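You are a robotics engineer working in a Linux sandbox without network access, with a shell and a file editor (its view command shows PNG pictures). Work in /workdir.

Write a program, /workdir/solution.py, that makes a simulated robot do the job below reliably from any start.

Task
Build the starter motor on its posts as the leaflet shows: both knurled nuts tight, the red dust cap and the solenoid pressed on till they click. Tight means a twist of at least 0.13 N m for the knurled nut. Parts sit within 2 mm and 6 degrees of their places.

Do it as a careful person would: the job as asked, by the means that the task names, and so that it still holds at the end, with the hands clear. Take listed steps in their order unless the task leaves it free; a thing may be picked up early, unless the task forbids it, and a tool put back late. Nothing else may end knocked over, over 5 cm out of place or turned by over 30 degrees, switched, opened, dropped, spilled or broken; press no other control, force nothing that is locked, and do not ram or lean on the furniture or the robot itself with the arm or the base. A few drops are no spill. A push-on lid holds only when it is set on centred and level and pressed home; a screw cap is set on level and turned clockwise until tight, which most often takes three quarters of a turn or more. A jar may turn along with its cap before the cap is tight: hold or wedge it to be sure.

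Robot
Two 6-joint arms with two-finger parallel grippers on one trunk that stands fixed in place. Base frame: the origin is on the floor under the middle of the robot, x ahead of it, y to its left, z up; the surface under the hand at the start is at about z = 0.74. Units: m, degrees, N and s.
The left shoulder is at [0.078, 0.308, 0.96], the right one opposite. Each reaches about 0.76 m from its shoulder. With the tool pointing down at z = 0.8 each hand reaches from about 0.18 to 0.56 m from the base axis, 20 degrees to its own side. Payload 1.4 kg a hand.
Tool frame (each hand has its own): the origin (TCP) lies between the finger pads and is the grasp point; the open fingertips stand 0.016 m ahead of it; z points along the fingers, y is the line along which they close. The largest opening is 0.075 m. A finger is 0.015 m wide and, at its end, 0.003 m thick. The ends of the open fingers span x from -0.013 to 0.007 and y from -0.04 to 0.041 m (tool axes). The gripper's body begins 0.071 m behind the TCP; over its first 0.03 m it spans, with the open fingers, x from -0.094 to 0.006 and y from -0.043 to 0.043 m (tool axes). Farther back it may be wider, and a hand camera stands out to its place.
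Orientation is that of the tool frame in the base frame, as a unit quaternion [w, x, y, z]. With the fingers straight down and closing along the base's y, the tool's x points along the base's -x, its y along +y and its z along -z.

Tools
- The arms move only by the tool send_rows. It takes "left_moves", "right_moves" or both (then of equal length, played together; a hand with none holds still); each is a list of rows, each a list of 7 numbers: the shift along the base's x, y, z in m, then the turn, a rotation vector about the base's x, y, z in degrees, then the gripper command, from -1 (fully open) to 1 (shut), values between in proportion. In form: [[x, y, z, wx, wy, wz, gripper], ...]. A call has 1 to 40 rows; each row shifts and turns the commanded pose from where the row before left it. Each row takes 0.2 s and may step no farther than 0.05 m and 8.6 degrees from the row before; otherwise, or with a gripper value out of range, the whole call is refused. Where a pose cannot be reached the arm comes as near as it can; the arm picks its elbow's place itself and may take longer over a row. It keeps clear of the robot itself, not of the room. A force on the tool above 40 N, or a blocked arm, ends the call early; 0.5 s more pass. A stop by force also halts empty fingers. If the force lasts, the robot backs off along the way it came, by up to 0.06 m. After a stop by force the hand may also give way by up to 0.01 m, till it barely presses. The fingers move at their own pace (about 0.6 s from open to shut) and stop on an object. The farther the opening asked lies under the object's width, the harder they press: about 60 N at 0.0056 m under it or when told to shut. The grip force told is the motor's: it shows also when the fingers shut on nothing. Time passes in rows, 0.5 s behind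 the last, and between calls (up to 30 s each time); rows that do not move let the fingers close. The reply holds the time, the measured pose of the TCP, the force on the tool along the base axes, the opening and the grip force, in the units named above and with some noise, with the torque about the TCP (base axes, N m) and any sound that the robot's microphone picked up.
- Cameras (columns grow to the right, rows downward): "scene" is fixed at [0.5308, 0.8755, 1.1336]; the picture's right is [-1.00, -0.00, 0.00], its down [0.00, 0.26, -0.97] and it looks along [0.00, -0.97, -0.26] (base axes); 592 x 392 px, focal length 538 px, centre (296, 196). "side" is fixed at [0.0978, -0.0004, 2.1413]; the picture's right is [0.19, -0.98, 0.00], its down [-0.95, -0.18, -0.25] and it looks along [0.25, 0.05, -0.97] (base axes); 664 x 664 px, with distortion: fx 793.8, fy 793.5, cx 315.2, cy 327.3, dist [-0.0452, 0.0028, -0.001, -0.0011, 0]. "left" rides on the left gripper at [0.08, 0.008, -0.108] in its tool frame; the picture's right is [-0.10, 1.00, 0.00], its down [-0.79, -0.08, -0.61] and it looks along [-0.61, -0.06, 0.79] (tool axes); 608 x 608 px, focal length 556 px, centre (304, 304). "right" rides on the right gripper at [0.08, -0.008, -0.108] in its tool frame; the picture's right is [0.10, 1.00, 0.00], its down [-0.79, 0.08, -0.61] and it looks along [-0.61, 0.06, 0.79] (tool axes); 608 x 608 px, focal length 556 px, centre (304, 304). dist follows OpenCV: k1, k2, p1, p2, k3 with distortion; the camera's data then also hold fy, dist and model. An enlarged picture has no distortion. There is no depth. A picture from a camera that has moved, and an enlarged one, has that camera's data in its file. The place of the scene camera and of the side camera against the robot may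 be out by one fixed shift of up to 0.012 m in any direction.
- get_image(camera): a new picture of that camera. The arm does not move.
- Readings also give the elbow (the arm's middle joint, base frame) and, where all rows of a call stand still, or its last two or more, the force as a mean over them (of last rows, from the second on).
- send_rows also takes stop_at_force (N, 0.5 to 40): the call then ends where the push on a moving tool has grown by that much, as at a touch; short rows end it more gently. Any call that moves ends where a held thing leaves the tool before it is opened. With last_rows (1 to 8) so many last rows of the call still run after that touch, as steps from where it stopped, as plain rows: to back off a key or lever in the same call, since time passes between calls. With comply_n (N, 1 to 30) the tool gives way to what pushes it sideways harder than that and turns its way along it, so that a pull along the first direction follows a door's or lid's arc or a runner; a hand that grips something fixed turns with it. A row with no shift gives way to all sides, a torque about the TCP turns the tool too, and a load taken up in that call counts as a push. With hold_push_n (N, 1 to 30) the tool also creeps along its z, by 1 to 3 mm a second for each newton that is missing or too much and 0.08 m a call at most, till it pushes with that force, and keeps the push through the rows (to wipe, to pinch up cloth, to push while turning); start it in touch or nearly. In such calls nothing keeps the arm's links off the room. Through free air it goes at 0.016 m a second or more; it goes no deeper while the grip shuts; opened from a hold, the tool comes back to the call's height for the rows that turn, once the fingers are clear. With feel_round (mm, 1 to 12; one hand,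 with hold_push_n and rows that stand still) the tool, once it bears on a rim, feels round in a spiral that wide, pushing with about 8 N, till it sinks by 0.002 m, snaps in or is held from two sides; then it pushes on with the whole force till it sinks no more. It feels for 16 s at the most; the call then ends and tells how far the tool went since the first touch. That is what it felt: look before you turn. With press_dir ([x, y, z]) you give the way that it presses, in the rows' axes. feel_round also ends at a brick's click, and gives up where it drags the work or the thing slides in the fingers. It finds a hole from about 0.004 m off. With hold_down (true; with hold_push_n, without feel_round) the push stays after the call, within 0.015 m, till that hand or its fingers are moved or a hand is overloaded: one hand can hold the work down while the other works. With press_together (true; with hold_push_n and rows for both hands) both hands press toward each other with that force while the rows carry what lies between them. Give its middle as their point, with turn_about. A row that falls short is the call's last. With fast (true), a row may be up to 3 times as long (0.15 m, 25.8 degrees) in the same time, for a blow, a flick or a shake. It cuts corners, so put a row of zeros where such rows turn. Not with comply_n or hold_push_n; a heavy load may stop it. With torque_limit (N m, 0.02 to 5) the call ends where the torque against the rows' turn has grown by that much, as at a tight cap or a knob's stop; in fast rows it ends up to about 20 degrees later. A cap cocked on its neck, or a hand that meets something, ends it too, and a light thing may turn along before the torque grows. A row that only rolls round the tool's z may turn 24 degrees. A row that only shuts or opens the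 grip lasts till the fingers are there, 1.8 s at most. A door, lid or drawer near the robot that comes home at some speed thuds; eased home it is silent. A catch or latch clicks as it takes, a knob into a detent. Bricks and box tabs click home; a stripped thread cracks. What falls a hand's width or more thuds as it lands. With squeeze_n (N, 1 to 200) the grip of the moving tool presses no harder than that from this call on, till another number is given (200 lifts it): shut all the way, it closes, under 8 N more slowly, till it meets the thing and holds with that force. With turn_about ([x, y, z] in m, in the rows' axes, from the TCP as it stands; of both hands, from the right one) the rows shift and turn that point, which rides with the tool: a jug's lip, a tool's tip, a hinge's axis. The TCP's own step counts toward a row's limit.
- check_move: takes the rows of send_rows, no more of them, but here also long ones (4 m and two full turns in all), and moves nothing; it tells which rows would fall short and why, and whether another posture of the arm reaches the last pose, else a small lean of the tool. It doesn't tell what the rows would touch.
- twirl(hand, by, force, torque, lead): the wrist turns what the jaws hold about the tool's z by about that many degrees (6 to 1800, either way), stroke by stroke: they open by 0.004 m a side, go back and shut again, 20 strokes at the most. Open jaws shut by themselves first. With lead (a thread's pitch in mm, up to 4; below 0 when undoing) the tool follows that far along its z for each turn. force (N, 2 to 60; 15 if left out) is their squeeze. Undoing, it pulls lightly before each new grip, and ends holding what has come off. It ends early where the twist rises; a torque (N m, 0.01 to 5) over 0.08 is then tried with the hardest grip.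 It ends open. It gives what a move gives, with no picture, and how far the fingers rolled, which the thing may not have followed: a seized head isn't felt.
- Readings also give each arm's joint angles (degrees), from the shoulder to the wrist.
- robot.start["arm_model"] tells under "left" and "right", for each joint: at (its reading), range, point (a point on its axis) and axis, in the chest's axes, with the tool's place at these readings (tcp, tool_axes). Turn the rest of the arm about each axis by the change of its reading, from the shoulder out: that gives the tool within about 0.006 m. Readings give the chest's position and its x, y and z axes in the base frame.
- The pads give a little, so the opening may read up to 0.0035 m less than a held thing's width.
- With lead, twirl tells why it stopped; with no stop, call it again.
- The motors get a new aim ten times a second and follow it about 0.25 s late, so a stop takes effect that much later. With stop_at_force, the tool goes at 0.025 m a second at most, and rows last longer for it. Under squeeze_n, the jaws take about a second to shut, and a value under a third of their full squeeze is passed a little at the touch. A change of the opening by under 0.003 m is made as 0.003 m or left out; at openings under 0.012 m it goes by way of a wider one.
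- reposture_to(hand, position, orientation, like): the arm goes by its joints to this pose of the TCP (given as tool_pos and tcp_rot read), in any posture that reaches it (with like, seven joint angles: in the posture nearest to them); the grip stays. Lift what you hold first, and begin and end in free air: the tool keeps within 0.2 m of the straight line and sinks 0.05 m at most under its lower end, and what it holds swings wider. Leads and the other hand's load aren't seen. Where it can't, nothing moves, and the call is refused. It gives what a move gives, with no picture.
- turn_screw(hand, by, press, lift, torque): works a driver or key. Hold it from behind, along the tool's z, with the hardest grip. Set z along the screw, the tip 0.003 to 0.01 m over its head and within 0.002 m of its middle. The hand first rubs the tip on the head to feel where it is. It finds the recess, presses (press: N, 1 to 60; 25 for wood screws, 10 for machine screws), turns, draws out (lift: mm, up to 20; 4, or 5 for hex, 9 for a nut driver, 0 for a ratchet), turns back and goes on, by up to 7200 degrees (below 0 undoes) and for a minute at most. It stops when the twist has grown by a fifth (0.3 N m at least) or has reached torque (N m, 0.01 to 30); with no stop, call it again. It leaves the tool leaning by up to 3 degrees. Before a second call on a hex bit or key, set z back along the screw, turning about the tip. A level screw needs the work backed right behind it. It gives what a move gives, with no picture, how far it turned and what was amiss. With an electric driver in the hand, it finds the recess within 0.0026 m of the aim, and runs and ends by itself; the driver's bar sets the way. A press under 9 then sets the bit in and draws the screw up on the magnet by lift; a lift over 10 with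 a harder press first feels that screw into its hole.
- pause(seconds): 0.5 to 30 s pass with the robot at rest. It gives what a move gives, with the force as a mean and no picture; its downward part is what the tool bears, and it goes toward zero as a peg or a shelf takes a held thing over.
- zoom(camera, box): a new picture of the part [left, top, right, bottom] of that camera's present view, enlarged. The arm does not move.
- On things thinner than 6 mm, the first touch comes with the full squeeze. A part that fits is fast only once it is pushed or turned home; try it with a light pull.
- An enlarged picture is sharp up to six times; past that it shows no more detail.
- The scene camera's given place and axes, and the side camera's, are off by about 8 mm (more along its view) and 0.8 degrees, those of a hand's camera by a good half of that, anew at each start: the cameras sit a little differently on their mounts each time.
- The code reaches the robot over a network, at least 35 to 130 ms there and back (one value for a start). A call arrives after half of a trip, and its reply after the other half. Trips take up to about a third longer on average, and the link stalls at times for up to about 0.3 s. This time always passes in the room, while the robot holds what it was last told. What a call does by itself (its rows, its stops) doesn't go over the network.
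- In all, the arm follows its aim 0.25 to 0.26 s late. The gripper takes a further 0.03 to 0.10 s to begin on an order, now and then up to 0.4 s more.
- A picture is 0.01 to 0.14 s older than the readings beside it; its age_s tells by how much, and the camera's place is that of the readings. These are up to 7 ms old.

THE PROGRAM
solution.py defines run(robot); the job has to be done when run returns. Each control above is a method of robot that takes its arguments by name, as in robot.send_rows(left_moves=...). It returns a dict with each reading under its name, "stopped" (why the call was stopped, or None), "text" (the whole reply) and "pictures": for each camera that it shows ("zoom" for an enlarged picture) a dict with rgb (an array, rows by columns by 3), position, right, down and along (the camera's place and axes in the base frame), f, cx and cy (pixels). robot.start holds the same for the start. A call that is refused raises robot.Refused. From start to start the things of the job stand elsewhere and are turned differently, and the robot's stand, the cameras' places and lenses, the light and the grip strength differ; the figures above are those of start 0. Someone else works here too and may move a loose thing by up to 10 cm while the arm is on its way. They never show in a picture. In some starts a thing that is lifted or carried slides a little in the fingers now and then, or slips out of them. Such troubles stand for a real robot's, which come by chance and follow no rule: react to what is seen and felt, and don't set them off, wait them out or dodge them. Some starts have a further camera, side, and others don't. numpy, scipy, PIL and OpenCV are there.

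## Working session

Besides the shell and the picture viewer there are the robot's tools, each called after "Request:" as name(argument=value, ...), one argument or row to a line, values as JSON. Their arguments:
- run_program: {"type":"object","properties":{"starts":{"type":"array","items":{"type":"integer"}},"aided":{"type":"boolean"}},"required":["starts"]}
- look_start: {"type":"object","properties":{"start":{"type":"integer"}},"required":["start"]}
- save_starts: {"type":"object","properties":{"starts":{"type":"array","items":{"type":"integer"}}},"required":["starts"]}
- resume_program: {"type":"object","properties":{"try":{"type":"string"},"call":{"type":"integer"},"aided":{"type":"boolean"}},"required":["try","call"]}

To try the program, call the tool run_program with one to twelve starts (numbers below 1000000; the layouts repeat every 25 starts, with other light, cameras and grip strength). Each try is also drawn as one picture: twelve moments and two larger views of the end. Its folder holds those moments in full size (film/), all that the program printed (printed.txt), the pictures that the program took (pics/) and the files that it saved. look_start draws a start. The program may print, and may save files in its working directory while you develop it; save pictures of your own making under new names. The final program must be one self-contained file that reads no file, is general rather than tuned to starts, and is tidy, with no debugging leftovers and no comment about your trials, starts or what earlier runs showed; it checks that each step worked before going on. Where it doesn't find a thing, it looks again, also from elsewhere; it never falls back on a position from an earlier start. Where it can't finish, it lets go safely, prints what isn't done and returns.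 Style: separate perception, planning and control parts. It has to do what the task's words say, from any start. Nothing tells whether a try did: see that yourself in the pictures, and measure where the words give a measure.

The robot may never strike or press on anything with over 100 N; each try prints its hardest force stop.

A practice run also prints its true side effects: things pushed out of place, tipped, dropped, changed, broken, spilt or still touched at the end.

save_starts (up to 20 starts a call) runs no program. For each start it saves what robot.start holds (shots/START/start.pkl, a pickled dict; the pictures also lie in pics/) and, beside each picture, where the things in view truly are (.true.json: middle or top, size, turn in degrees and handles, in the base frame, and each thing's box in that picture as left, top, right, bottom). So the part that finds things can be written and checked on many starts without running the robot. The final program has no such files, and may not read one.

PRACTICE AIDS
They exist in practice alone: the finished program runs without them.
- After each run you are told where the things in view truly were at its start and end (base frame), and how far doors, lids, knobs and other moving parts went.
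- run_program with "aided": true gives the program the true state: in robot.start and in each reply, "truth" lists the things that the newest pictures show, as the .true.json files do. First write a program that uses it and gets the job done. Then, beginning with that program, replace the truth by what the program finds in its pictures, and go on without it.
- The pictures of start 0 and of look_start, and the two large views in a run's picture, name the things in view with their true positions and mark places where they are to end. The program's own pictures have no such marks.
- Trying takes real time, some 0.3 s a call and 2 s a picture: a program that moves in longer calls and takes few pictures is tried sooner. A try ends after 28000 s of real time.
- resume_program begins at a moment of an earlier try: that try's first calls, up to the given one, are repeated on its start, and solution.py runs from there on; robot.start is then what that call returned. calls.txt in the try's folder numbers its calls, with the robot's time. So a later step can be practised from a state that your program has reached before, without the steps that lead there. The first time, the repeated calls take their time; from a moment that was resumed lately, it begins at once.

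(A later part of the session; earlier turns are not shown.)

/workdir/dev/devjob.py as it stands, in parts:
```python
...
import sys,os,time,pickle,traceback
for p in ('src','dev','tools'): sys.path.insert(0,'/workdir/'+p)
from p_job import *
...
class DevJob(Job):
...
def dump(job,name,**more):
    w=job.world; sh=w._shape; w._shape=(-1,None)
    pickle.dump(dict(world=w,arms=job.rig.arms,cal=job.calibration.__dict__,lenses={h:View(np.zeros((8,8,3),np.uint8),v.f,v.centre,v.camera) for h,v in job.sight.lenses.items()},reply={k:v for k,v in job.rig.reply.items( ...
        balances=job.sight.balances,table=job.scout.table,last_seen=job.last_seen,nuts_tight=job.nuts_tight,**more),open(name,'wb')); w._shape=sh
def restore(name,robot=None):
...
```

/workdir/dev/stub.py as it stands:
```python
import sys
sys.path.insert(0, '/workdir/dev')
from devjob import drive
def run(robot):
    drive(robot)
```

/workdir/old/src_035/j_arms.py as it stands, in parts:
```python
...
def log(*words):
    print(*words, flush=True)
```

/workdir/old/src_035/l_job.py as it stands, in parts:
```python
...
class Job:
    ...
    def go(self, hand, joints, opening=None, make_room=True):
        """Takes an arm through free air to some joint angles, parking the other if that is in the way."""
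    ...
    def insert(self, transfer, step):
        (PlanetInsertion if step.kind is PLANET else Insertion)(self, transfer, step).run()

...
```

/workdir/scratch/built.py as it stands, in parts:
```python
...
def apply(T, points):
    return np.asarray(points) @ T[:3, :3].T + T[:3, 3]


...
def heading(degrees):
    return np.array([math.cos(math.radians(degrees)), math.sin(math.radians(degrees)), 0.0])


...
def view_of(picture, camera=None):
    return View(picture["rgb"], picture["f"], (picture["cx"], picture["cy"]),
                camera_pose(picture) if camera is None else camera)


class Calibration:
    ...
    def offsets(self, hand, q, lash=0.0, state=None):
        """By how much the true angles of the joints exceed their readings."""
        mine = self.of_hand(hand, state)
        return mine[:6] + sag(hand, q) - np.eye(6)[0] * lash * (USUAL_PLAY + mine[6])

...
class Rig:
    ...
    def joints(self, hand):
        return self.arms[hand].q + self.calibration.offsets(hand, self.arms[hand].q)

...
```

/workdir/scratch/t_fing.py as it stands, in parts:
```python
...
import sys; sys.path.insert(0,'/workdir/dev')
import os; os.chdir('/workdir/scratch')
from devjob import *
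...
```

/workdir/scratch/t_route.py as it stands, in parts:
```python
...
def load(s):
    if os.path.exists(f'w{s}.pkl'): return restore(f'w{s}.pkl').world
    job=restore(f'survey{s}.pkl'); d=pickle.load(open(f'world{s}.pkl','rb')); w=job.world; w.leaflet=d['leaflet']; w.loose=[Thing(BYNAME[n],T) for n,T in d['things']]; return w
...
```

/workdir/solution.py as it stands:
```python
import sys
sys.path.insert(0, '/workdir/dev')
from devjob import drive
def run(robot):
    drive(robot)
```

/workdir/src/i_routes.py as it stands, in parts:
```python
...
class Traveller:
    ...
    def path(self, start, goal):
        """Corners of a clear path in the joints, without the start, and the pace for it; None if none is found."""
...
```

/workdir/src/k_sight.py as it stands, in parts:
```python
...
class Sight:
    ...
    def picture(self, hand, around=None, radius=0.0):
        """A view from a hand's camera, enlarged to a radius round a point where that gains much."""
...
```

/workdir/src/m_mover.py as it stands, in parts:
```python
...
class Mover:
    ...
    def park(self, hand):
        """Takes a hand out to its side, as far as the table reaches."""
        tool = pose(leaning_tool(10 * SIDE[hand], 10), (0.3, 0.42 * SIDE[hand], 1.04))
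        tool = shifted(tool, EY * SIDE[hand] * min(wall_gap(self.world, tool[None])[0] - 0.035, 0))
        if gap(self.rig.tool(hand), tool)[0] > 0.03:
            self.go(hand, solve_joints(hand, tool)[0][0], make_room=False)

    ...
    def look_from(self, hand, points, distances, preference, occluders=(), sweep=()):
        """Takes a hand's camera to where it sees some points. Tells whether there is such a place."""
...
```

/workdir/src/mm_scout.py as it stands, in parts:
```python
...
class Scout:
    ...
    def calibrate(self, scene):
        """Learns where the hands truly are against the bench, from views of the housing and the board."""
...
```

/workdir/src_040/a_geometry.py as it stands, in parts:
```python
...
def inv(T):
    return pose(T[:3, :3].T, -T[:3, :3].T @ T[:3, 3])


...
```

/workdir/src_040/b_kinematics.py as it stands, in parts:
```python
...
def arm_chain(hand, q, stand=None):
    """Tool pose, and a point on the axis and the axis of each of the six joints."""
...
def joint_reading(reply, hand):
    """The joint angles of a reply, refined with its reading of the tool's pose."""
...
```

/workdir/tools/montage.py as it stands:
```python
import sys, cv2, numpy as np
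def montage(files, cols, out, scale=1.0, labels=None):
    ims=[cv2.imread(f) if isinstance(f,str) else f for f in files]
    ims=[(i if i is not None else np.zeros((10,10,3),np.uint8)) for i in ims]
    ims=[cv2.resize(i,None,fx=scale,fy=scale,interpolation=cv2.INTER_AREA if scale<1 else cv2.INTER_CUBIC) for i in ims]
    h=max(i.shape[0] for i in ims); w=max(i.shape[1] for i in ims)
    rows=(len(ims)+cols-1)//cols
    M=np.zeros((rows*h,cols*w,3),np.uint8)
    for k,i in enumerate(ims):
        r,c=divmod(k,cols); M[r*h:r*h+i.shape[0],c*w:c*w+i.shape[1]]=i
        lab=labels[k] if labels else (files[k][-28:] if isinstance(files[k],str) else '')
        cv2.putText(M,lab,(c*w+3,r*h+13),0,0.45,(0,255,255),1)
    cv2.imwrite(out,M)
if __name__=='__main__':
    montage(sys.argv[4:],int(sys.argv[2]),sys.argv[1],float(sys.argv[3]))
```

```bash
cd /workdir && sed -n 1,89p src/b_kinematics.py; cat > scratch/t_lean.py <<'E'
import sys,pickle,glob,re
for p in('src','dev','tools'): sys.path.insert(0,'/workdir/'+p)
import os; os.chdir('/workdir/scratch')
from devjob import *
np.set_printoptions(precision=0,suppress=True)
for f in sorted(glob.glob('/workdir/runs/04[01]*/log.pkl')):
    L=pickle.load(open(f,'rb')); ev=[e for e in L if 'leant' in e['reply'].get('text','')]
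    if not ev or f.endswith('start22/log.pkl'): continue
    job=restore(f.replace('log.pkl','s1.pkl')); B=inv(job.world.bench); print(f.split('/')[3],'leaflet',apply(B,job.world.leaflet[:3,3])*1000)
    for e in ev:
        l=[l for l in e['reply']['text'].split('\n') if 'leant' in l][0]; h=l.split()[1]
        q=joint_reading(e['reply'],h); q=q+job.calibration.offsets(h,q); T,J,A=arm_chain(h,q)
        print('  ',e['n'],e['reply']['t'],l[-5:],'tcp',apply(B,T[:3,3])*1000,'z',B[:3,:3]@T[:3,2]*100,'J',*[apply(B,j)*1000 for j in J[2:]],'q',q)
E
python3 scratch/t_lean.py
```

```text
from a_geometry import *

HANDS = ("left", "right")
SIDE = {"left": 1.0, "right": -1.0}
SHOULDER = np.array([0.06, 0.3, 0.96])
SHOULDER_OUT, UPPER_ARM, FOREARM, FOREARM_BEND, WRIST_LINK = 0.02, 0.264, 0.25224, 13.76, 0.074
WRIST_IN_TOOL = np.array([-0.044, 0.0, -0.1663])
HAND_MASS_AT, SAG_PER_METRE = np.array([-0.04, 0, -0.12]), np.array([0, 1.27, 0.7, 3.2, 3.4, 0])
JOINT_LOW = np.array([-148.0, -88.0, 2.0, -88.0, 2.0, -118.0])
JOINT_HIGH = np.array([173.0, 118.0, 175.0, 88.0, 178.0, 118.0])
# How each arm truly stands, against where its readings and orders take it to stand. The calibration keeps this up.
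AS_READ = np.eye(4)
ARM_STANDS = {hand: AS_READ for hand in HANDS}


def arm_chain(hand, q, stand=None):
    """Tool pose, and a point on the axis and the axis of each of the six joints."""
    side, stand = SIDE[hand], ARM_STANDS[hand] if stand is None else stand
    out = heading(-side * q[0])
    normal = cross(EZ, out)

    def leaning(degrees):
        return out * math.sin(math.radians(degrees)) + EZ * math.cos(math.radians(degrees))

    base = SHOULDER * [1, side, 1]
    shoulder = base + SHOULDER_OUT * out
    elbow = shoulder + UPPER_ARM * leaning(q[1])
    wrist = elbow + FOREARM * leaning(q[1] + q[2] - FOREARM_BEND)
    link = leaning(q[1] + q[2] + q[3])
    hinge = wrist + WRIST_LINK * link
    hinge_axis = side * cross(link, normal)
    R = turn(hinge_axis, q[4] - 90) @ np.column_stack([cross(normal, link), normal, link])
    roll_axis = -side * R[:, 2]
    R = turn(roll_axis, q[5]) @ R
    points = np.array([base, shoulder, elbow, wrist, hinge, hinge])
    axes = np.array([-side * EZ, normal, normal, normal, hinge_axis, roll_axis])
    return stand @ pose(R, hinge - R @ WRIST_IN_TOOL), apply(stand, points), axes @ stand[:3, :3].T


def solve_joints(hand, poses):
    """Joint angles for tool poses (n, 4, 4), and by how many degrees each stays inside the joints' ranges."""
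    poses = inv(ARM_STANDS[hand]) @ np.asarray(poses).reshape(-1, 4, 4)
    side = SIDE[hand]
    x, z = poses[:, :3, 0], poses[:, :3, 2]
    hinge = poses[:, :3, 3] + poses[:, :3, :3] @ WRIST_IN_TOOL - SHOULDER * [1, side, 1]
    yaw = np.arctan2(hinge[:, 1], hinge[:, 0])
    c, s, zero = np.cos(yaw), np.sin(yaw), np.zeros(len(yaw))
    out, normal = np.stack([c, s, zero], 1), np.stack([-s, c, zero], 1)
    pitch = np.arctan2((z * out).sum(1), z[:, 2]) % (2 * np.pi)
    swing = np.arcsin(np.clip((z * normal).sum(1), -1, 1))
    x0 = out * np.cos(pitch)[:, None] - EZ * np.sin(pitch)[:, None]
    roll = np.arctan2((np.cross(x0, x) * z).sum(1), (x0 * x).sum(1))
    r = np.hypot(hinge[:, 0], hinge[:, 1]) - SHOULDER_OUT - WRIST_LINK * np.sin(pitch)
    h = hinge[:, 2] - WRIST_LINK * np.cos(pitch)
    reach = np.hypot(r, h)
    bend = np.arccos(np.clip((reach ** 2 - UPPER_ARM ** 2 - FOREARM ** 2) / (2 * UPPER_ARM * FOREARM), -1, 1))
    lift = np.arctan2(r, h) - np.arctan2(FOREARM * np.sin(bend), UPPER_ARM + FOREARM * np.cos(bend))
    q = np.degrees(np.stack([-side * yaw, lift, bend, pitch - lift - bend, side * swing, -side * roll], 1))
    q += [0, 0, FOREARM_BEND, -FOREARM_BEND, 90, 0]
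    margin = np.minimum(q - JOINT_LOW, JOINT_HIGH - q).min(1)
    return q, np.minimum(margin, (UPPER_ARM + FOREARM - reach) / MM)


def jacobian(hand, q, point):
    """Shift of a point that rides with the tool, and the tool's turn (radians), for a degree of each joint."""
    _, points, axes = arm_chain(hand, q)
    return np.vstack([np.cross(axes, point - points).T, axes.T]) * math.pi / 180


def sag(hand, q):
    """By how many degrees the links bend at each joint under the weight of the hand."""
    tool, points, axes = arm_chain(hand, q, AS_READ)
    levers = apply(tool, HAND_MASS_AT) - points
    return SAG_PER_METRE * (axes[:, 1] * levers[:, 0] - axes[:, 0] * levers[:, 1])


def tool_reading(reply, hand):
    w, x, y, z = reply[hand + "_tcp_rot"]
    return pose(Rotation.from_quat([x, y, z, w]).as_matrix(), reply[hand + "_tool_pos"])


def joint_reading(reply, hand):
    """The joint angles of a reply, refined with its reading of the tool's pose."""
    q, read = np.delete(np.array(reply[hand + "_joint angles"], float), 2), tool_reading(reply, hand)
    tool = arm_chain(hand, q, AS_READ)[0]
    weights = np.repeat([1 / (0.1 * MM), 1 / 1e-3], 3)
    miss = np.r_[read[:3, 3] - tool[:3, 3], rotvec(read[:3, :3] @ tool[:3, :3].T)] * weights
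    rates = jacobian(hand, q, apply(ARM_STANDS[hand], tool[:3, 3])) * weights[:, None]
    return q + np.linalg.solve(rates.T @ rates + np.eye(6) / 0.04 ** 2, rates.T @ miss)
040_start19 leaflet [288. -42. -13.]
   422 734.0  38 N tcp [ -97. -534.  165.] z [ 25.  -9. -96.] J [-322. -391.  469.] [-136. -549.  405.] [-122. -560.  334.] [-122. -560.  334.] q [-40.   9. 110.  47.  85.  28.]
   423 740.3 o 4 N tcp [ -97. -533.  166.] z [ 25.  -8. -97.] J [-322. -391.  469.] [-136. -548.  406.] [-122. -559.  334.] [-122. -559.  334.] q [-40.   9. 110.  48.  85.  28.]
   440 781.8  42 N tcp [-190. -513.  118.] z [ -2.  10. -99.] J [-312. -405.  466.] [-147. -561.  354.] [-151. -556.  280.] [-151. -556.  280.] q [-43.  13. 118.  55.  87.  -7.]
   441 787.4 o 5 N tcp [-190. -512.  118.] z [ -2.  10. -99.] J [-312. -405.  466.] [-147. -560.  354.] [-151. -555.  280.] [-151. -555.  280.] q [-43.  12. 118.  55.  87.  -7.]
   452 805.9  16 N tcp [-166. -479.  223.] z [ 19.  25. -95.] J [-371. -347.  470.] [-228. -553.  441.] [-232. -546.  367.] [-232. -546.  367.] q [-55.  -6. 117.  75.  73.  87.]
040_start20 leaflet [246. -46. -12.]
   944 1530.2 o 5 N tcp [-144. -102.   26.] z [-17.  -1. -99.] J [-191. -228.  427.] [-67. -91. 256.] [-72. -99. 182.] [-72. -99. 182.] q [ 48.  33. 114.  40.  82.  47.]
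   945 1531.4 o 4 N tcp [-145.  -99.   23.] z [-17.  -0. -98.] J [-190. -226.  426.] [-68. -90. 253.] [-72. -98. 179.] [-72. -98. 179.] q [ 48.  34. 114.  39.  81.  47.]
   946 1532.4 o 5 N tcp [-144.  -99.   22.] z [-17.  -0. -99.] J [-190. -226.  426.] [-68. -90. 252.] [-72. -98. 179.] [-72. -98. 179.] q [ 48.  34. 114.  39.  82.  47.]
   947 1533.4 o 6 N tcp [-144. -100.   20.] z [-17.  -1. -98.] J [-189. -225.  425.] [-68. -90. 250.] [-72. -98. 177.] [-72. -98. 177.] q [ 48.  34. 114.  39.  82.  47.]
   948 1534.4 o 5 N tcp [-144. -100.   19.] z [-17.  -1. -98.] J [-189. -225.  424.] [-67. -90. 249.] [-72. -98. 176.] [-72. -98. 176.] q [ 48.  34. 114.  39.  82.  47.]
   949 1535.4 o 4 N tcp [-144. -100.   20.] z [-17.  -1. -99.] J [-189. -225.  425.] [-67. -90. 250.] [-72. -98. 176.] [-72. -98. 176.] q [ 48.  34. 114.  39.  82.  47.]
040_start21 leaflet [252. -31. -12.]
   977 1647.7 o 5 N tcp [  -3. -184.   31.] z [ 34. -69. -64.] J [-175. -172.  435.] [-34. -86. 244.] [-41. -91. 171.] [-41. -91. 171.] q [ 32.  30. 123.  34. 139.  91.]
   978 1648.9 o 5 N tcp [  -2. -182.   25.] z [ 33. -69. -65.] J [-171. -169.  431.] [-31. -84. 239.] [-39. -90. 166.] [-39. -90. 166.] q [ 32.  32. 122.  34. 139.  91.]
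   985 1657.4 o 4 N tcp [  -6. -187.   22.] z [ 33. -70. -63.] J [-170. -168.  431.] [-35. -86. 234.] [-43. -92. 161.] [-43. -92. 161.] q [ 32.  32. 123.  33. 140.  91.]
   986 1658.4 o 5 N tcp [  -9. -188.   29.] z [ 32. -71. -63.] J [-174. -170.  434.] [-35. -85. 241.] [-44. -92. 168.] [-44. -92. 168.] q [ 32.  31. 123.  35. 140.  91.]
041_start36 leaflet [272. -29. -11.]
   245 426.9  22 N tcp [-152.   94.   36.] z [-38.   3. -93.] J [-197.  203.  380.] [-31.  71. 243.] [-49.  87. 173.] [-49.  87. 173.] q [39. 50. 87. 62. 77. 34.]
041_start39 leaflet [246.  -9. -12.]
   503 718.2  21 N tcp [-58. 169.  75.] z [  8.  54. -84.] J [-224.  121.  430.] [-54.  36. 265.] [-67.  43. 192.] [-67.  43. 192.] q [ 27.  33. 112.  47. 121. -54.]
   504 720.2  14 N tcp [-75. 178.  32.] z [  1.  57. -82.] J [-200.  109.  409.] [-56.  38. 215.] [-74.  48. 144.] [-74.  48. 144.] q [ 27.  41. 114.  42. 121. -55.]
   505 721.5 o 8 N tcp [-77. 179.  31.] z [  0.  57. -82.] J [-198.  109.  408.] [-56.  38. 213.] [-75.  48. 142.] [-75.  48. 142.] q [ 27.  41. 114.  43. 121. -55.]
   506 722.6 o 6 N tcp [-78. 179.  30.] z [  0.  57. -82.] J [-199.  109.  408.] [-56.  38. 213.] [-75.  48. 142.] [-75.  48. 142.] q [ 27.  41. 114.  43. 120. -53.]
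   507 724.8 o 6 N tcp [-63. 167.  73.] z [ -1.  58. -82.] J [-209.  112.  417.] [-37.  24. 254.] [-58.  35. 184.] [-58.  35. 184.] q [ 27.  38. 106.  54. 120. -53.]
   508 736.7 o 7 N tcp [-78. 181.  55.] z [-51. -28. -81.] J [-135.  226.  359.] [ 78. 253. 226.] [ 37. 248. 165.] [ 37. 248. 165.] q [-7. 56. 80. 78. 78. 21.]
041_start41 leaflet [271.  34. -11.]
   979 1655.9  10 N tcp [ -67. -223.   71.] z [ -3. -50. -86.] J [-186. -242.  385.] [-41. -77. 260.] [ -61. -101.  193.] [ -61. -101.  193.] q [ 49.  48.  85.  71. 107. -36.]
   980 1656.9 o 5 N tcp [ -67. -223.   72.] z [ -4. -50. -86.] J [-186. -242.  385.] [-41. -78. 260.] [ -61. -102.  193.] [ -61. -102.  193.] q [ 49.  48.  85.  72. 107. -36.]
   981 1658.3  20 N tcp [ -60. -225.  100.] z [ -0. -62. -78.] J [-182. -232.  373.] [-34. -57. 266.] [-58. -87. 203.] [-58. -87. 203.] q [ 50.  52.  77.  83. 113. -32.]
   982 1659.5  23 N tcp [ -60. -225.  100.] z [  0. -62. -78.] J [-182. -232.  372.] [-34. -57. 266.] [-58. -87. 203.] [-58. -87. 203.] q [ 50.  52.  77.  82. 113. -31.]
   984 1661.1  23 N tcp [ -60. -224.  101.] z [  0. -62. -78.] J [-182. -231.  372.] [-34. -56. 266.] [-58. -86. 203.] [-58. -86. 203.] q [ 50.  52.  77.  83. 113. -31.]
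   985 1663.6  22 N tcp [ -53. -223.   55.] z [-31. -19. -93.] J [-160. -271.  387.] [  15. -132.  272.] [  -5. -149.  203.] [  -5. -149.  203.] q [ 39.  48.  84.  70.  87. -53.]
041_start44 leaflet [287. -50. -13.]
   1338 1912.3  18 N tcp [ -51. -208.  106.] z [  7. -56. -83.] J [-211. -214.  394.] [-41. -60. 289.] [-60. -79. 220.] [-60. -79. 220.] q [ 42.  46.  83.  73. 117. -40.]
```

```bash
cd /workdir && cat > dev/exp_wrist.py <<'E'
import sys
sys.path.insert(0, '/workdir/dev')
from devjob import *
def run(robot):
    job=DevJob(robot); job.scout.calibrate(view_of(robot.start["pictures"]["scene"])); out=[]
    job.world.unseen=[(CEILING,job.world.bench)]
    job.mover.park('left')
    for q in ([35,25,100,55,90,0],[35,25,100,55,130,80]):
        job.mover.go('right',np.array(q,float))
        T,J,A=arm_chain('right',job.rig.joints('right'))
        for az,el in ((-55,20),(-90,20),(-125,20),(-20,20),(-90,50)):
            want=.33*(heading(az)*math.cos(math.radians(el))-EZ*math.sin(math.radians(el)))
            try:
                if job.mover.look_from('left',J[4][None],(.3,.36),lambda l:np.linalg.norm(l-want,axis=1)*15):
                    out.append((job.sight.picture('left'),job.rig.joints('right')))
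            except Stuck as s: print(s)
        job.mover.park('left')
        out.append((view_of(robot.get_image(camera='scene')['pictures']['scene']),job.rig.joints('right')))
    for v,_ in out: v.__dict__.setdefault('posture',Posture('left',np.zeros(6),0))
    dump(job,'wrist.pkl',out=out)
E
cp dev/exp_wrist.py solution.py
```

```text
(no output)
```

Request:
run_program(
  starts=[0],
)

```text
start 0: the program ran to its end; ended at 83 s after 40 calls; force stops 0; side effects: none; picture: runs/042_start0/film.png
truly, at the start (base frame, m): pinion drive middle [0.488, -0.347, 0.758], turned 39.0 degrees; shift fork middle [0.684, -0.181, 0.748], turned 85.0 degrees; ring gear middle [0.322, 0.226, 0.75], turned -139.0 degrees; planet carrier middle [0.695, -0.278, 0.773], turned -55.0 degrees; planet gear middle [0.367, 0.124, 0.756], turned -55.0 degrees; planet gear middle [0.687, -0.083, 0.744], turned 174.0 degrees; planet gear middle [0.686, 0.054, 0.744], turned -174.0 degrees; gear cover plate middle [0.405, 0.197, 0.758], turned 88.0 degrees; starter armature middle [0.544, 0.31, 0.791], turned -53.0 degrees; field frame middle [0.718, 0.205, 0.77], turned -86.0 degrees; brush plate middle [0.488, 0.134, 0.759], turned -32.0 degrees; end bracket middle [0.497, 0.218, 0.764], turned -90.0 degrees; solenoid plunger middle [0.327, -0.183, 0.762], turned 39.0 degrees; return spring middle [0.601, 0.049, 0.763], turned -164.0 degrees; knurled nut middle [0.335, -0.283, 0.746], turned 30.0 degrees; knurled nut middle [0.495, -0.201, 0.758], turned -52.0 degrees
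truly, at the end (base frame, m): pinion drive middle [0.488, -0.347, 0.758], turned 39.0 degrees; shift fork middle [0.684, -0.181, 0.748], turned 85.0 degrees; ring gear middle [0.322, 0.226, 0.75], turned -139.0 degrees; planet carrier middle [0.695, -0.278, 0.773], turned -55.0 degrees; planet gear middle [0.367, 0.124, 0.756], turned -55.0 degrees; planet gear middle [0.687, -0.083, 0.744], turned 174.0 degrees; planet gear middle [0.686, 0.054, 0.744], turned -174.0 degrees; gear cover plate middle [0.405, 0.197, 0.758], turned 88.0 degrees; starter armature middle [0.544, 0.31, 0.791], turned -53.0 degrees; field frame middle [0.718, 0.205, 0.77], turned -86.0 degrees; brush plate middle [0.488, 0.134, 0.759], turned -32.0 degrees; end bracket middle [0.497, 0.218, 0.764], turned -90.0 degrees; solenoid plunger middle [0.327, -0.183, 0.762], turned 39.0 degrees; return spring middle [0.601, 0.049, 0.763], turned -164.0 degrees; knurled nut middle [0.335, -0.283, 0.746], turned 30.0 degrees; knurled nut middle [0.495, -0.201, 0.758], turned -52.0 degrees
```

```bash
cd /workdir && cp dev/stub.py solution.py && ls runs/042_start0 runs/042_start0/pics && wc -l src/*.py && cat dev/exp_wrist.py
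```

```text
runs/042_start0:
calls.txt
film
film.png
notes.txt
pics
printed.txt
solution.py
wrist.pkl

runs/042_start0/pics:
000_left.json
000_left.png
000_right.json
000_right.png
000_scene.json
000_scene.png
000_side.json
000_side.png
004_left.json
004_left.png
006_left.json
006_left.png
009_left.json
009_left.png
013_right.json
013_right.png
015_right.json
015_right.png
018_right.json
018_right.png
022_left.json
022_left.png
024_left.json
024_left.png
026_left.json
026_left.png
029_left.json
029_left.png
032_left.json
032_left.png
035_scene.json
035_scene.png
039_left.json
039_left.png
042_left.json
042_left.png
044_left.json
044_left.png
047_left.json
047_left.png
050_left.json
050_left.png
053_scene.json
053_scene.png
   104 src/a_geometry.py
    89 src/b_kinematics.py
   300 src/c_solids.py
   162 src/d_parts.py
     2 src/devnote.py
   274 src/e_fitting.py
   116 src/ee_colours.py
   132 src/f_calibration.py
   231 src/g_world.py
   321 src/h_grasps.py
   272 src/i_routes.py
   277 src/j_arms.py
   238 src/k_sight.py
   293 src/l_survey.py
   112 src/m_mover.py
   122 src/mm_scout.py
   163 src/n_handling.py
   366 src/o_insertion.py
   197 src/p_job.py
  3771 total
import sys
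sys.path.insert(0, '/workdir/dev')
from devjob import *
def run(robot):
    job=DevJob(robot); job.scout.calibrate(view_of(robot.start["pictures"]["scene"])); out=[]
    job.world.unseen=[(CEILING,job.world.bench)]
    job.mover.park('left')
    for q in ([35,25,100,55,90,0],[35,25,100,55,130,80]):
        job.mover.go('right',np.array(q,float))
        T,J,A=arm_chain('right',job.rig.joints('right'))
        for az,el in ((-55,20),(-90,20),(-125,20),(-20,20),(-90,50)):
            want=.33*(heading(az)*math.cos(math.radians(el))-EZ*math.sin(math.radians(el)))
            try:
                if job.mover.look_from('left',J[4][None],(.3,.36),lambda l:np.linalg.norm(l-want,axis=1)*15):
                    out.append((job.sight.picture('left'),job.rig.joints('right')))
            except Stuck as s: print(s)
        job.mover.park('left')
        out.append((view_of(robot.get_image(camera='scene')['pictures']['scene']),job.rig.joints('right')))
    for v,_ in out: v.__dict__.setdefault('posture',Posture('left',np.zeros(6),0))
    dump(job,'wrist.pkl',out=out)
```

```bash
cd /workdir && cat src/b_kinematics.py src/g_world.py
```

```text
from a_geometry import *

HANDS = ("left", "right")
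SIDE = {"left": 1.0, "right": -1.0}
SHOULDER = np.array([0.06, 0.3, 0.96])
SHOULDER_OUT, UPPER_ARM, FOREARM, FOREARM_BEND, WRIST_LINK = 0.02, 0.264, 0.25224, 13.76, 0.074
WRIST_IN_TOOL = np.array([-0.044, 0.0, -0.1663])
HAND_MASS_AT, SAG_PER_METRE = np.array([-0.04, 0, -0.12]), np.array([0, 1.27, 0.7, 3.2, 3.4, 0])
JOINT_LOW = np.array([-148.0, -88.0, 2.0, -88.0, 2.0, -118.0])
JOINT_HIGH = np.array([173.0, 118.0, 175.0, 88.0, 178.0, 118.0])
# How each arm truly stands, against where its readings and orders take it to stand. The calibration keeps this up.
AS_READ = np.eye(4)
ARM_STANDS = {hand: AS_READ for hand in HANDS}


def arm_chain(hand, q, stand=None):
    """Tool pose, and a point on the axis and the axis of each of the six joints."""
    side, stand = SIDE[hand], ARM_STANDS[hand] if stand is None else stand
    out = heading(-side * q[0])
    normal = cross(EZ, out)

    def leaning(degrees):
        return out * math.sin(math.radians(degrees)) + EZ * math.cos(math.radians(degrees))

    base = SHOULDER * [1, side, 1]
    shoulder = base + SHOULDER_OUT * out
    elbow = shoulder + UPPER_ARM * leaning(q[1])
    wrist = elbow + FOREARM * leaning(q[1] + q[2] - FOREARM_BEND)
    link = leaning(q[1] + q[2] + q[3])
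    hinge = wrist + WRIST_LINK * link
    hinge_axis = side * cross(link, normal)
    R = turn(hinge_axis, q[4] - 90) @ np.column_stack([cross(normal, link), normal, link])
    roll_axis = -side * R[:, 2]
    R = turn(roll_axis, q[5]) @ R
    points = np.array([base, shoulder, elbow, wrist, hinge, hinge])
    axes = np.array([-side * EZ, normal, normal, normal, hinge_axis, roll_axis])
    return stand @ pose(R, hinge - R @ WRIST_IN_TOOL), apply(stand, points), axes @ stand[:3, :3].T


def solve_joints(hand, poses):
    """Joint angles for tool poses (n, 4, 4), and by how many degrees each stays inside the joints' ranges."""
    poses = inv(ARM_STANDS[hand]) @ np.asarray(poses).reshape(-1, 4, 4)
    side = SIDE[hand]
    x, z = poses[:, :3, 0], poses[:, :3, 2]
    hinge = poses[:, :3, 3] + poses[:, :3, :3] @ WRIST_IN_TOOL - SHOULDER * [1, side, 1]
    yaw = np.arctan2(hinge[:, 1], hinge[:, 0])
    c, s, zero = np.cos(yaw), np.sin(yaw), np.zeros(len(yaw))
    out, normal = np.stack([c, s, zero], 1), np.stack([-s, c, zero], 1)
    pitch = np.arctan2((z * out).sum(1), z[:, 2]) % (2 * np.pi)
    swing = np.arcsin(np.clip((z * normal).sum(1), -1, 1))
    x0 = out * np.cos(pitch)[:, None] - EZ * np.sin(pitch)[:, None]
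    roll = np.arctan2((np.cross(x0, x) * z).sum(1), (x0 * x).sum(1))
    r = np.hypot(hinge[:, 0], hinge[:, 1]) - SHOULDER_OUT - WRIST_LINK * np.sin(pitch)
    h = hinge[:, 2] - WRIST_LINK * np.cos(pitch)
    reach = np.hypot(r, h)
    bend = np.arccos(np.clip((reach ** 2 - UPPER_ARM ** 2 - FOREARM ** 2) / (2 * UPPER_ARM * FOREARM), -1, 1))
    lift = np.arctan2(r, h) - np.arctan2(FOREARM * np.sin(bend), UPPER_ARM + FOREARM * np.cos(bend))
    q = np.degrees(np.stack([-side * yaw, lift, bend, pitch - lift - bend, side * swing, -side * roll], 1))
    q += [0, 0, FOREARM_BEND, -FOREARM_BEND, 90, 0]
    margin = np.minimum(q - JOINT_LOW, JOINT_HIGH - q).min(1)
    return q, np.minimum(margin, (UPPER_ARM + FOREARM - reach) / MM)


def jacobian(hand, q, point):
    """Shift of a point that rides with the tool, and the tool's turn (radians), for a degree of each joint."""
    _, points, axes = arm_chain(hand, q)
    return np.vstack([np.cross(axes, point - points).T, axes.T]) * math.pi / 180


def sag(hand, q):
    """By how many degrees the links bend at each joint under the weight of the hand."""
    tool, points, axes = arm_chain(hand, q, AS_READ)
    levers = apply(tool, HAND_MASS_AT) - points
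    return SAG_PER_METRE * (axes[:, 1] * levers[:, 0] - axes[:, 0] * levers[:, 1])


def tool_reading(reply, hand):
    w, x, y, z = reply[hand + "_tcp_rot"]
    return pose(Rotation.from_quat([x, y, z, w]).as_matrix(), reply[hand + "_tool_pos"])


def joint_reading(reply, hand):
    """The joint angles of a reply, refined with its reading of the tool's pose."""
    q, read = np.delete(np.array(reply[hand + "_joint angles"], float), 2), tool_reading(reply, hand)
    tool = arm_chain(hand, q, AS_READ)[0]
    weights = np.repeat([1 / (0.1 * MM), 1 / 1e-3], 3)
    miss = np.r_[read[:3, 3] - tool[:3, 3], rotvec(read[:3, :3] @ tool[:3, :3].T)] * weights
    rates = jacobian(hand, q, apply(ARM_STANDS[hand], tool[:3, 3])) * weights[:, None]
    return q + np.linalg.solve(rates.T @ rates + np.eye(6) / 0.04 ** 2, rates.T @ miss)
from b_kinematics import *
from d_parts import *

ROOMY = 14 * MM
TABLE_ENDS = -0.635, 0.65
LOOSELY_SEATED = (PINION, FORK, CARRIER, PLANET, ARMATURE, PLUNGER, SPRING)
MOUNT = Shape([box(20, 130, -420, 420, 780, 838, "black")]
              + [Tube(65, 838, 1010, "black", at=(60, k * 300)) for k in (-1, 1)])


class Thing:
    """A part, where it was last seen."""

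    def __init__(self, kind, T, score=1.0):
        self.kind, self.T, self.score = kind, T, score

    @property
    def body(self):
        return self.kind.shape, self.T

    @property
    def middle(self):
        return apply(self.T, self.kind.shape.middle)


class World:
    """What is known of the work place, in the base frame."""

    def __init__(self, bench):
        self.bench = bench
        self.loose, self.built, self.leaflet, self.unseen, self.failed_tools, self.doubted = [], [], None, [], [], []
        self._shape = [], HOUSING

    @property
    def fixtures(self):
        return [(HOLDERS, self.bench)] + [(LEAFLET, self.leaflet)] * (self.leaflet is not None) + self.unseen

    @property
    def board(self):
        return apply(self.bench, BOARD_MIDDLE)[:2]

    @property
    def board_top(self):
        return self.bench[2, 3] + BOARD_MIDDLE[2]

    def on_board(self, points, beyond=0.0):
        return (np.abs((points[..., :2] - self.board) @ self.bench[:2, :2]) < BOARD_HALF + beyond).all(-1)

    def ground(self, points, beyond=0.0):
        return self.board_top - BOARD_THICKNESS * ~self.on_board(points, beyond)

    def on_motor(self, point):
        x, y, z = apply(inv(self.bench), point) / MM
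        return abs(x) < 65 and -85 < y < 35 and z > 25

    def doubt(self, thing):
        """Forgets a loose part. It takes a clear sight to find it in the same place again."""
        self.loose.remove(thing)
        self.doubted.append(thing)

    def is_doubted(self, thing):
        return any(some.kind is thing.kind and np.linalg.norm(some.middle - thing.middle) < 20 * MM for some in self.doubted)

    def slide_board(self, bench):
        """Moves the board, with all that stands on it, so that the bench comes to a new pose."""
        change = bench @ inv(self.bench)
        for thing in self.loose:
            if self.on_board(thing.middle):
                thing.T = change @ thing.T
        self.bench = bench

    def motor(self, without=None):
        return [(HOUSING, self.bench)] + [(thing.kind.shape, self.bench @ thing.T) for thing in self.built if thing is not without]

    def built_part(self, kind):
        return next(thing for thing in self.built if thing.kind is kind)

    def count_built(self, kind):
        return sum(thing.kind is kind for thing in self.built)

    def move_built(self, thing, T):
        """Gives a part of the motor a new pose in the bench frame. The carrier takes its planets along."""
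        for rider in self.built:
            if thing.kind is CARRIER and rider.kind is PLANET:
                rider.T = T @ inv(thing.T) @ rider.T
        thing.T = T

    def drift(self, step, height):
        """How far the base of a step has taken the step's axis sideways, at a height (mm)."""
        if step.base is None:
            return np.zeros(3)
        ideal = seat_pose(next(s for s in STEPS if s.kind is step.base))
        point = np.r_[step.seat[:2], height] * MM
        return self.bench[:3, :3] @ (apply(self.built_part(step.base).T @ inv(ideal), point) - point) * [1, 1, 0]

    def seat(self, step):
        return shifted(self.bench @ seat_pose(step), self.drift(step, step.seat[2]) * step.gates[-1].on_base)

    def motor_shape(self, without=None):
        """The housing and what is built on it, less the parts that sit loosely, as one shape in the bench frame."""
        firm = [thing for thing in self.built if thing.kind not in LOOSELY_SEATED and thing is not without]
        key = [thing.T.tobytes() for thing in firm]
        if self._shape[0] != key:
            solids = [solid.placed(upright(thing.T, thing.kind.shape.middle)) for thing in firm for solid in thing.kind.shape.solids]
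            self._shape = key, Shape(HOUSING.solids + solids, slot=SLOT)
        return self._shape[1]

    def bodies(self, without=None):
        return self.motor(without) + [thing.body for thing in self.loose if thing is not without] + self.fixtures


def box_distance(*sides):
    outside = np.sqrt(sum(np.maximum(side, 0) ** 2 for side in sides))
    return outside + np.minimum(functools.reduce(np.maximum, sides), 0)


def gripper_distance(points, shut, opened):
    """Distance of points (tool frame) from the gripper, with all that its fingers sweep between two openings."""
    x, y, z = points[..., 0] / MM, np.abs(points[..., 1]) / MM, points[..., 2] / MM
    front, back, thick = (np.interp(z, FINGER_SECTIONS[::-1, 0], FINGER_SECTIONS[::-1, k]) for k in (1, 2, 3))
    finger = box_distance(np.maximum(x - front, 0.75 * (back - x)),
                          np.maximum(shut / MM / 2 - y, y - opened / MM / 2 - thick), np.abs(z + 27.5) - 43.5)
    body = box_distance(np.abs(x + 44) - 51, y - 46, np.abs(z + 82.5) - 17.5)
    motor = box_distance(np.hypot(x + 44, y) - 31, np.abs(z + 150) - 55)
    camera = np.minimum(box_distance(np.hypot(x - 87, z + 122) - 17, y - 22),
                        box_distance(np.abs(x - 30) - 50, y - 12, np.abs(z + 125) - 7))
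    sway = 0.028 * np.clip(5 - z, 0, 150)
    return (np.minimum(np.minimum(finger, body), np.minimum(motor, camera)) - sway) * MM


def finger_rims():
    """Points along the edges of the end of a finger, its pad at y = 0."""
    z = np.array([16, 13.5, 11, 8, 5.5, 1, -4, -9, -14.5, -25, -36, -51.5, -71])
    front, back, thick = (np.interp(z, FINGER_SECTIONS[::-1, 0], FINGER_SECTIONS[::-1, k]) for k in (1, 2, 3))
    return np.vstack([np.c_[x, y, z] for x in (front, back) for y in (0 * z, thick)] + [[0, 0, 16], [0, 2.7, 16]]) * MM


FINGER_RIMS = finger_rims()
BODY_CORNERS = np.array([(x, k * y, z) for k in (-1, 0, 1) for x, y, z in (
    (7, 46, -65), (-95, 46, -65), (-95, 46, -100), (89, 22, -105), (104, 22, -120), (85, 22, -139), (-44, 31, -200),
    (-75, 0, -200), (-13, 0, -200))]) * MM


def gripper_points(widths):
    """Corners and edges of the gripper at several openings, (n, m, 3)."""
    finger = FINGER_RIMS + np.multiply.outer(widths / 2, EY)[:, None]
    return np.concatenate([finger, finger * [1, -1, 1], np.broadcast_to(BODY_CORNERS, (len(widths), *BODY_CORNERS.shape))], 1)


def transformed(poses, points):
    return points @ poses[:, :3, :3].transpose(0, 2, 1) + poses[:, None, :3, 3]


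def localized(poses, points):
    return (points - poses[:, None, :3, 3]) @ poses[:, :3, :3]


# The robot keeps these balls (x, y, z, radius in the tool frame) away from its trunk and its other arm.
HAND_BALLS = np.array([(x, k * y, z, r) for k in (-1, 1) for x, y, z, r in (
    (-62, 43, -73, 55), (-7, 37, -62, 51), (3, 27, 16, 36), (95, 10, -130, 27), (-45, 0, -150, 48))]) * MM
WRIST_BALL = np.array([-44, 0, -235, 62]) * MM


def wall_gap(world, tools):
    """How far a hand and its wrist stay within the ends of the table, where a wall or shelves may stand."""
    balls = np.vstack([HAND_BALLS, WRIST_BALL])
    along = transformed(inv(world.bench) @ tools, balls[:, :3])[..., 1]
    return (np.minimum(along - TABLE_ENDS[0], TABLE_ENDS[1] - along) - balls[:, 3]).min(1)


def ground_clearance(world, tools, opened):
    """How far a hand stays from the table, the board and the walls."""
    opened, room = np.broadcast_to(opened, len(tools)), np.zeros(len(tools))
    for rows in np.array_split(np.arange(len(tools)), len(tools) // 500 + 1):
        points = transformed(tools[rows], gripper_points(opened[rows]))
        room[rows] = np.minimum((points[..., 2] - world.ground(points, 4 * MM)).min(1), wall_gap(world, tools[rows]))
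    return room


class Obstacles:
    """Bodies, each a (shape, pose), that a hand has to keep clear of."""

    def __init__(self, bodies):
        self.bodies = bodies
        self.middles = np.array([apply(T, shape.middle) for shape, T in bodies])
        self.sizes = np.array([shape.radius for shape, _ in bodies])
        self.points = np.vstack([apply(T, shape.patches()[0]) for shape, T in bodies])
        self.radii = np.concatenate([shape.patches()[1] for shape, _ in bodies])
        self.owners = np.repeat(np.arange(len(bodies)), [len(shape.patches()[1]) for shape, _ in bodies])

    def clearance(self, tools, shut, opened, load=None, enough=ROOMY):
        """For each tool pose the least distance from the bodies, up to enough. load: shape and pose of what is held."""
        shut, opened = (np.broadcast_to(w, len(tools)) for w in (shut, opened))
        if len(tools) > 150:
            return np.concatenate([self.clearance(tools[k:k + 150], shut[k:k + 150], opened[k:k + 150], load, enough)
                                   for k in range(0, len(tools), 150)])

        def distance(points, rows=slice(None)):
            local = localized(tools[rows], points)
            d = gripper_distance(local, shut[rows, None], opened[rows, None])
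            return d if load is None else np.minimum(d, load[0].hull_distance(apply(inv(load[1]), local)))

        near = np.flatnonzero((distance(self.middles) < self.sizes + enough).any(0)[self.owners])
        rough = distance(self.points[near, 0])
        least = rough.min(1, initial=enough)
        rows, columns = np.nonzero((rough - self.radii[near] < least[:, None]) & (least[:, None] > -MM))
        fine = distance(self.points[near[columns]], rows).min(1)
        np.minimum.at(least, rows, fine)
        close = (fine < 4 * MM) & (least[rows] > -MM)
        rows, owners = rows[close], self.owners[near[columns[close]]]
        for owner in set(owners.tolist()):
            (shape, T), some = self.bodies[owner], np.unique(rows[owners == owner])
            rims = transformed(inv(T) @ tools[some], gripper_points(opened[some]))
            least[some] = np.minimum(least[some], shape.distance(rims.reshape(-1, 3)).reshape(len(some), -1).min(1))
        return least


def trunk_gap(hand, tools):
    x, y, z = transformed(inv(ARM_STANDS[hand]) @ tools, HAND_BALLS[:, :3]).T
    return (box_distance(x - 0.139, np.abs(y) - 0.42, z - 0.87).T - HAND_BALLS[:, 3]).min(1)


def arm_balls(hand, q):
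    """Centres and radii of balls that cover an arm."""
    tool, joints, _ = arm_chain(hand, q)
    links = np.vstack([np.linspace(joints[1], joints[2], 4), np.linspace(joints[2], joints[3], 5)[1:], joints[4]])
    return np.vstack([links, apply(tool, HAND_BALLS[:, :3])]), np.r_[np.full(len(links), 0.062), HAND_BALLS[:, 3]]


def ball_gap(a, b):
    return (np.linalg.norm(a[0][:, None] - b[0], axis=2) - a[1][:, None] - b[1]).min()
```

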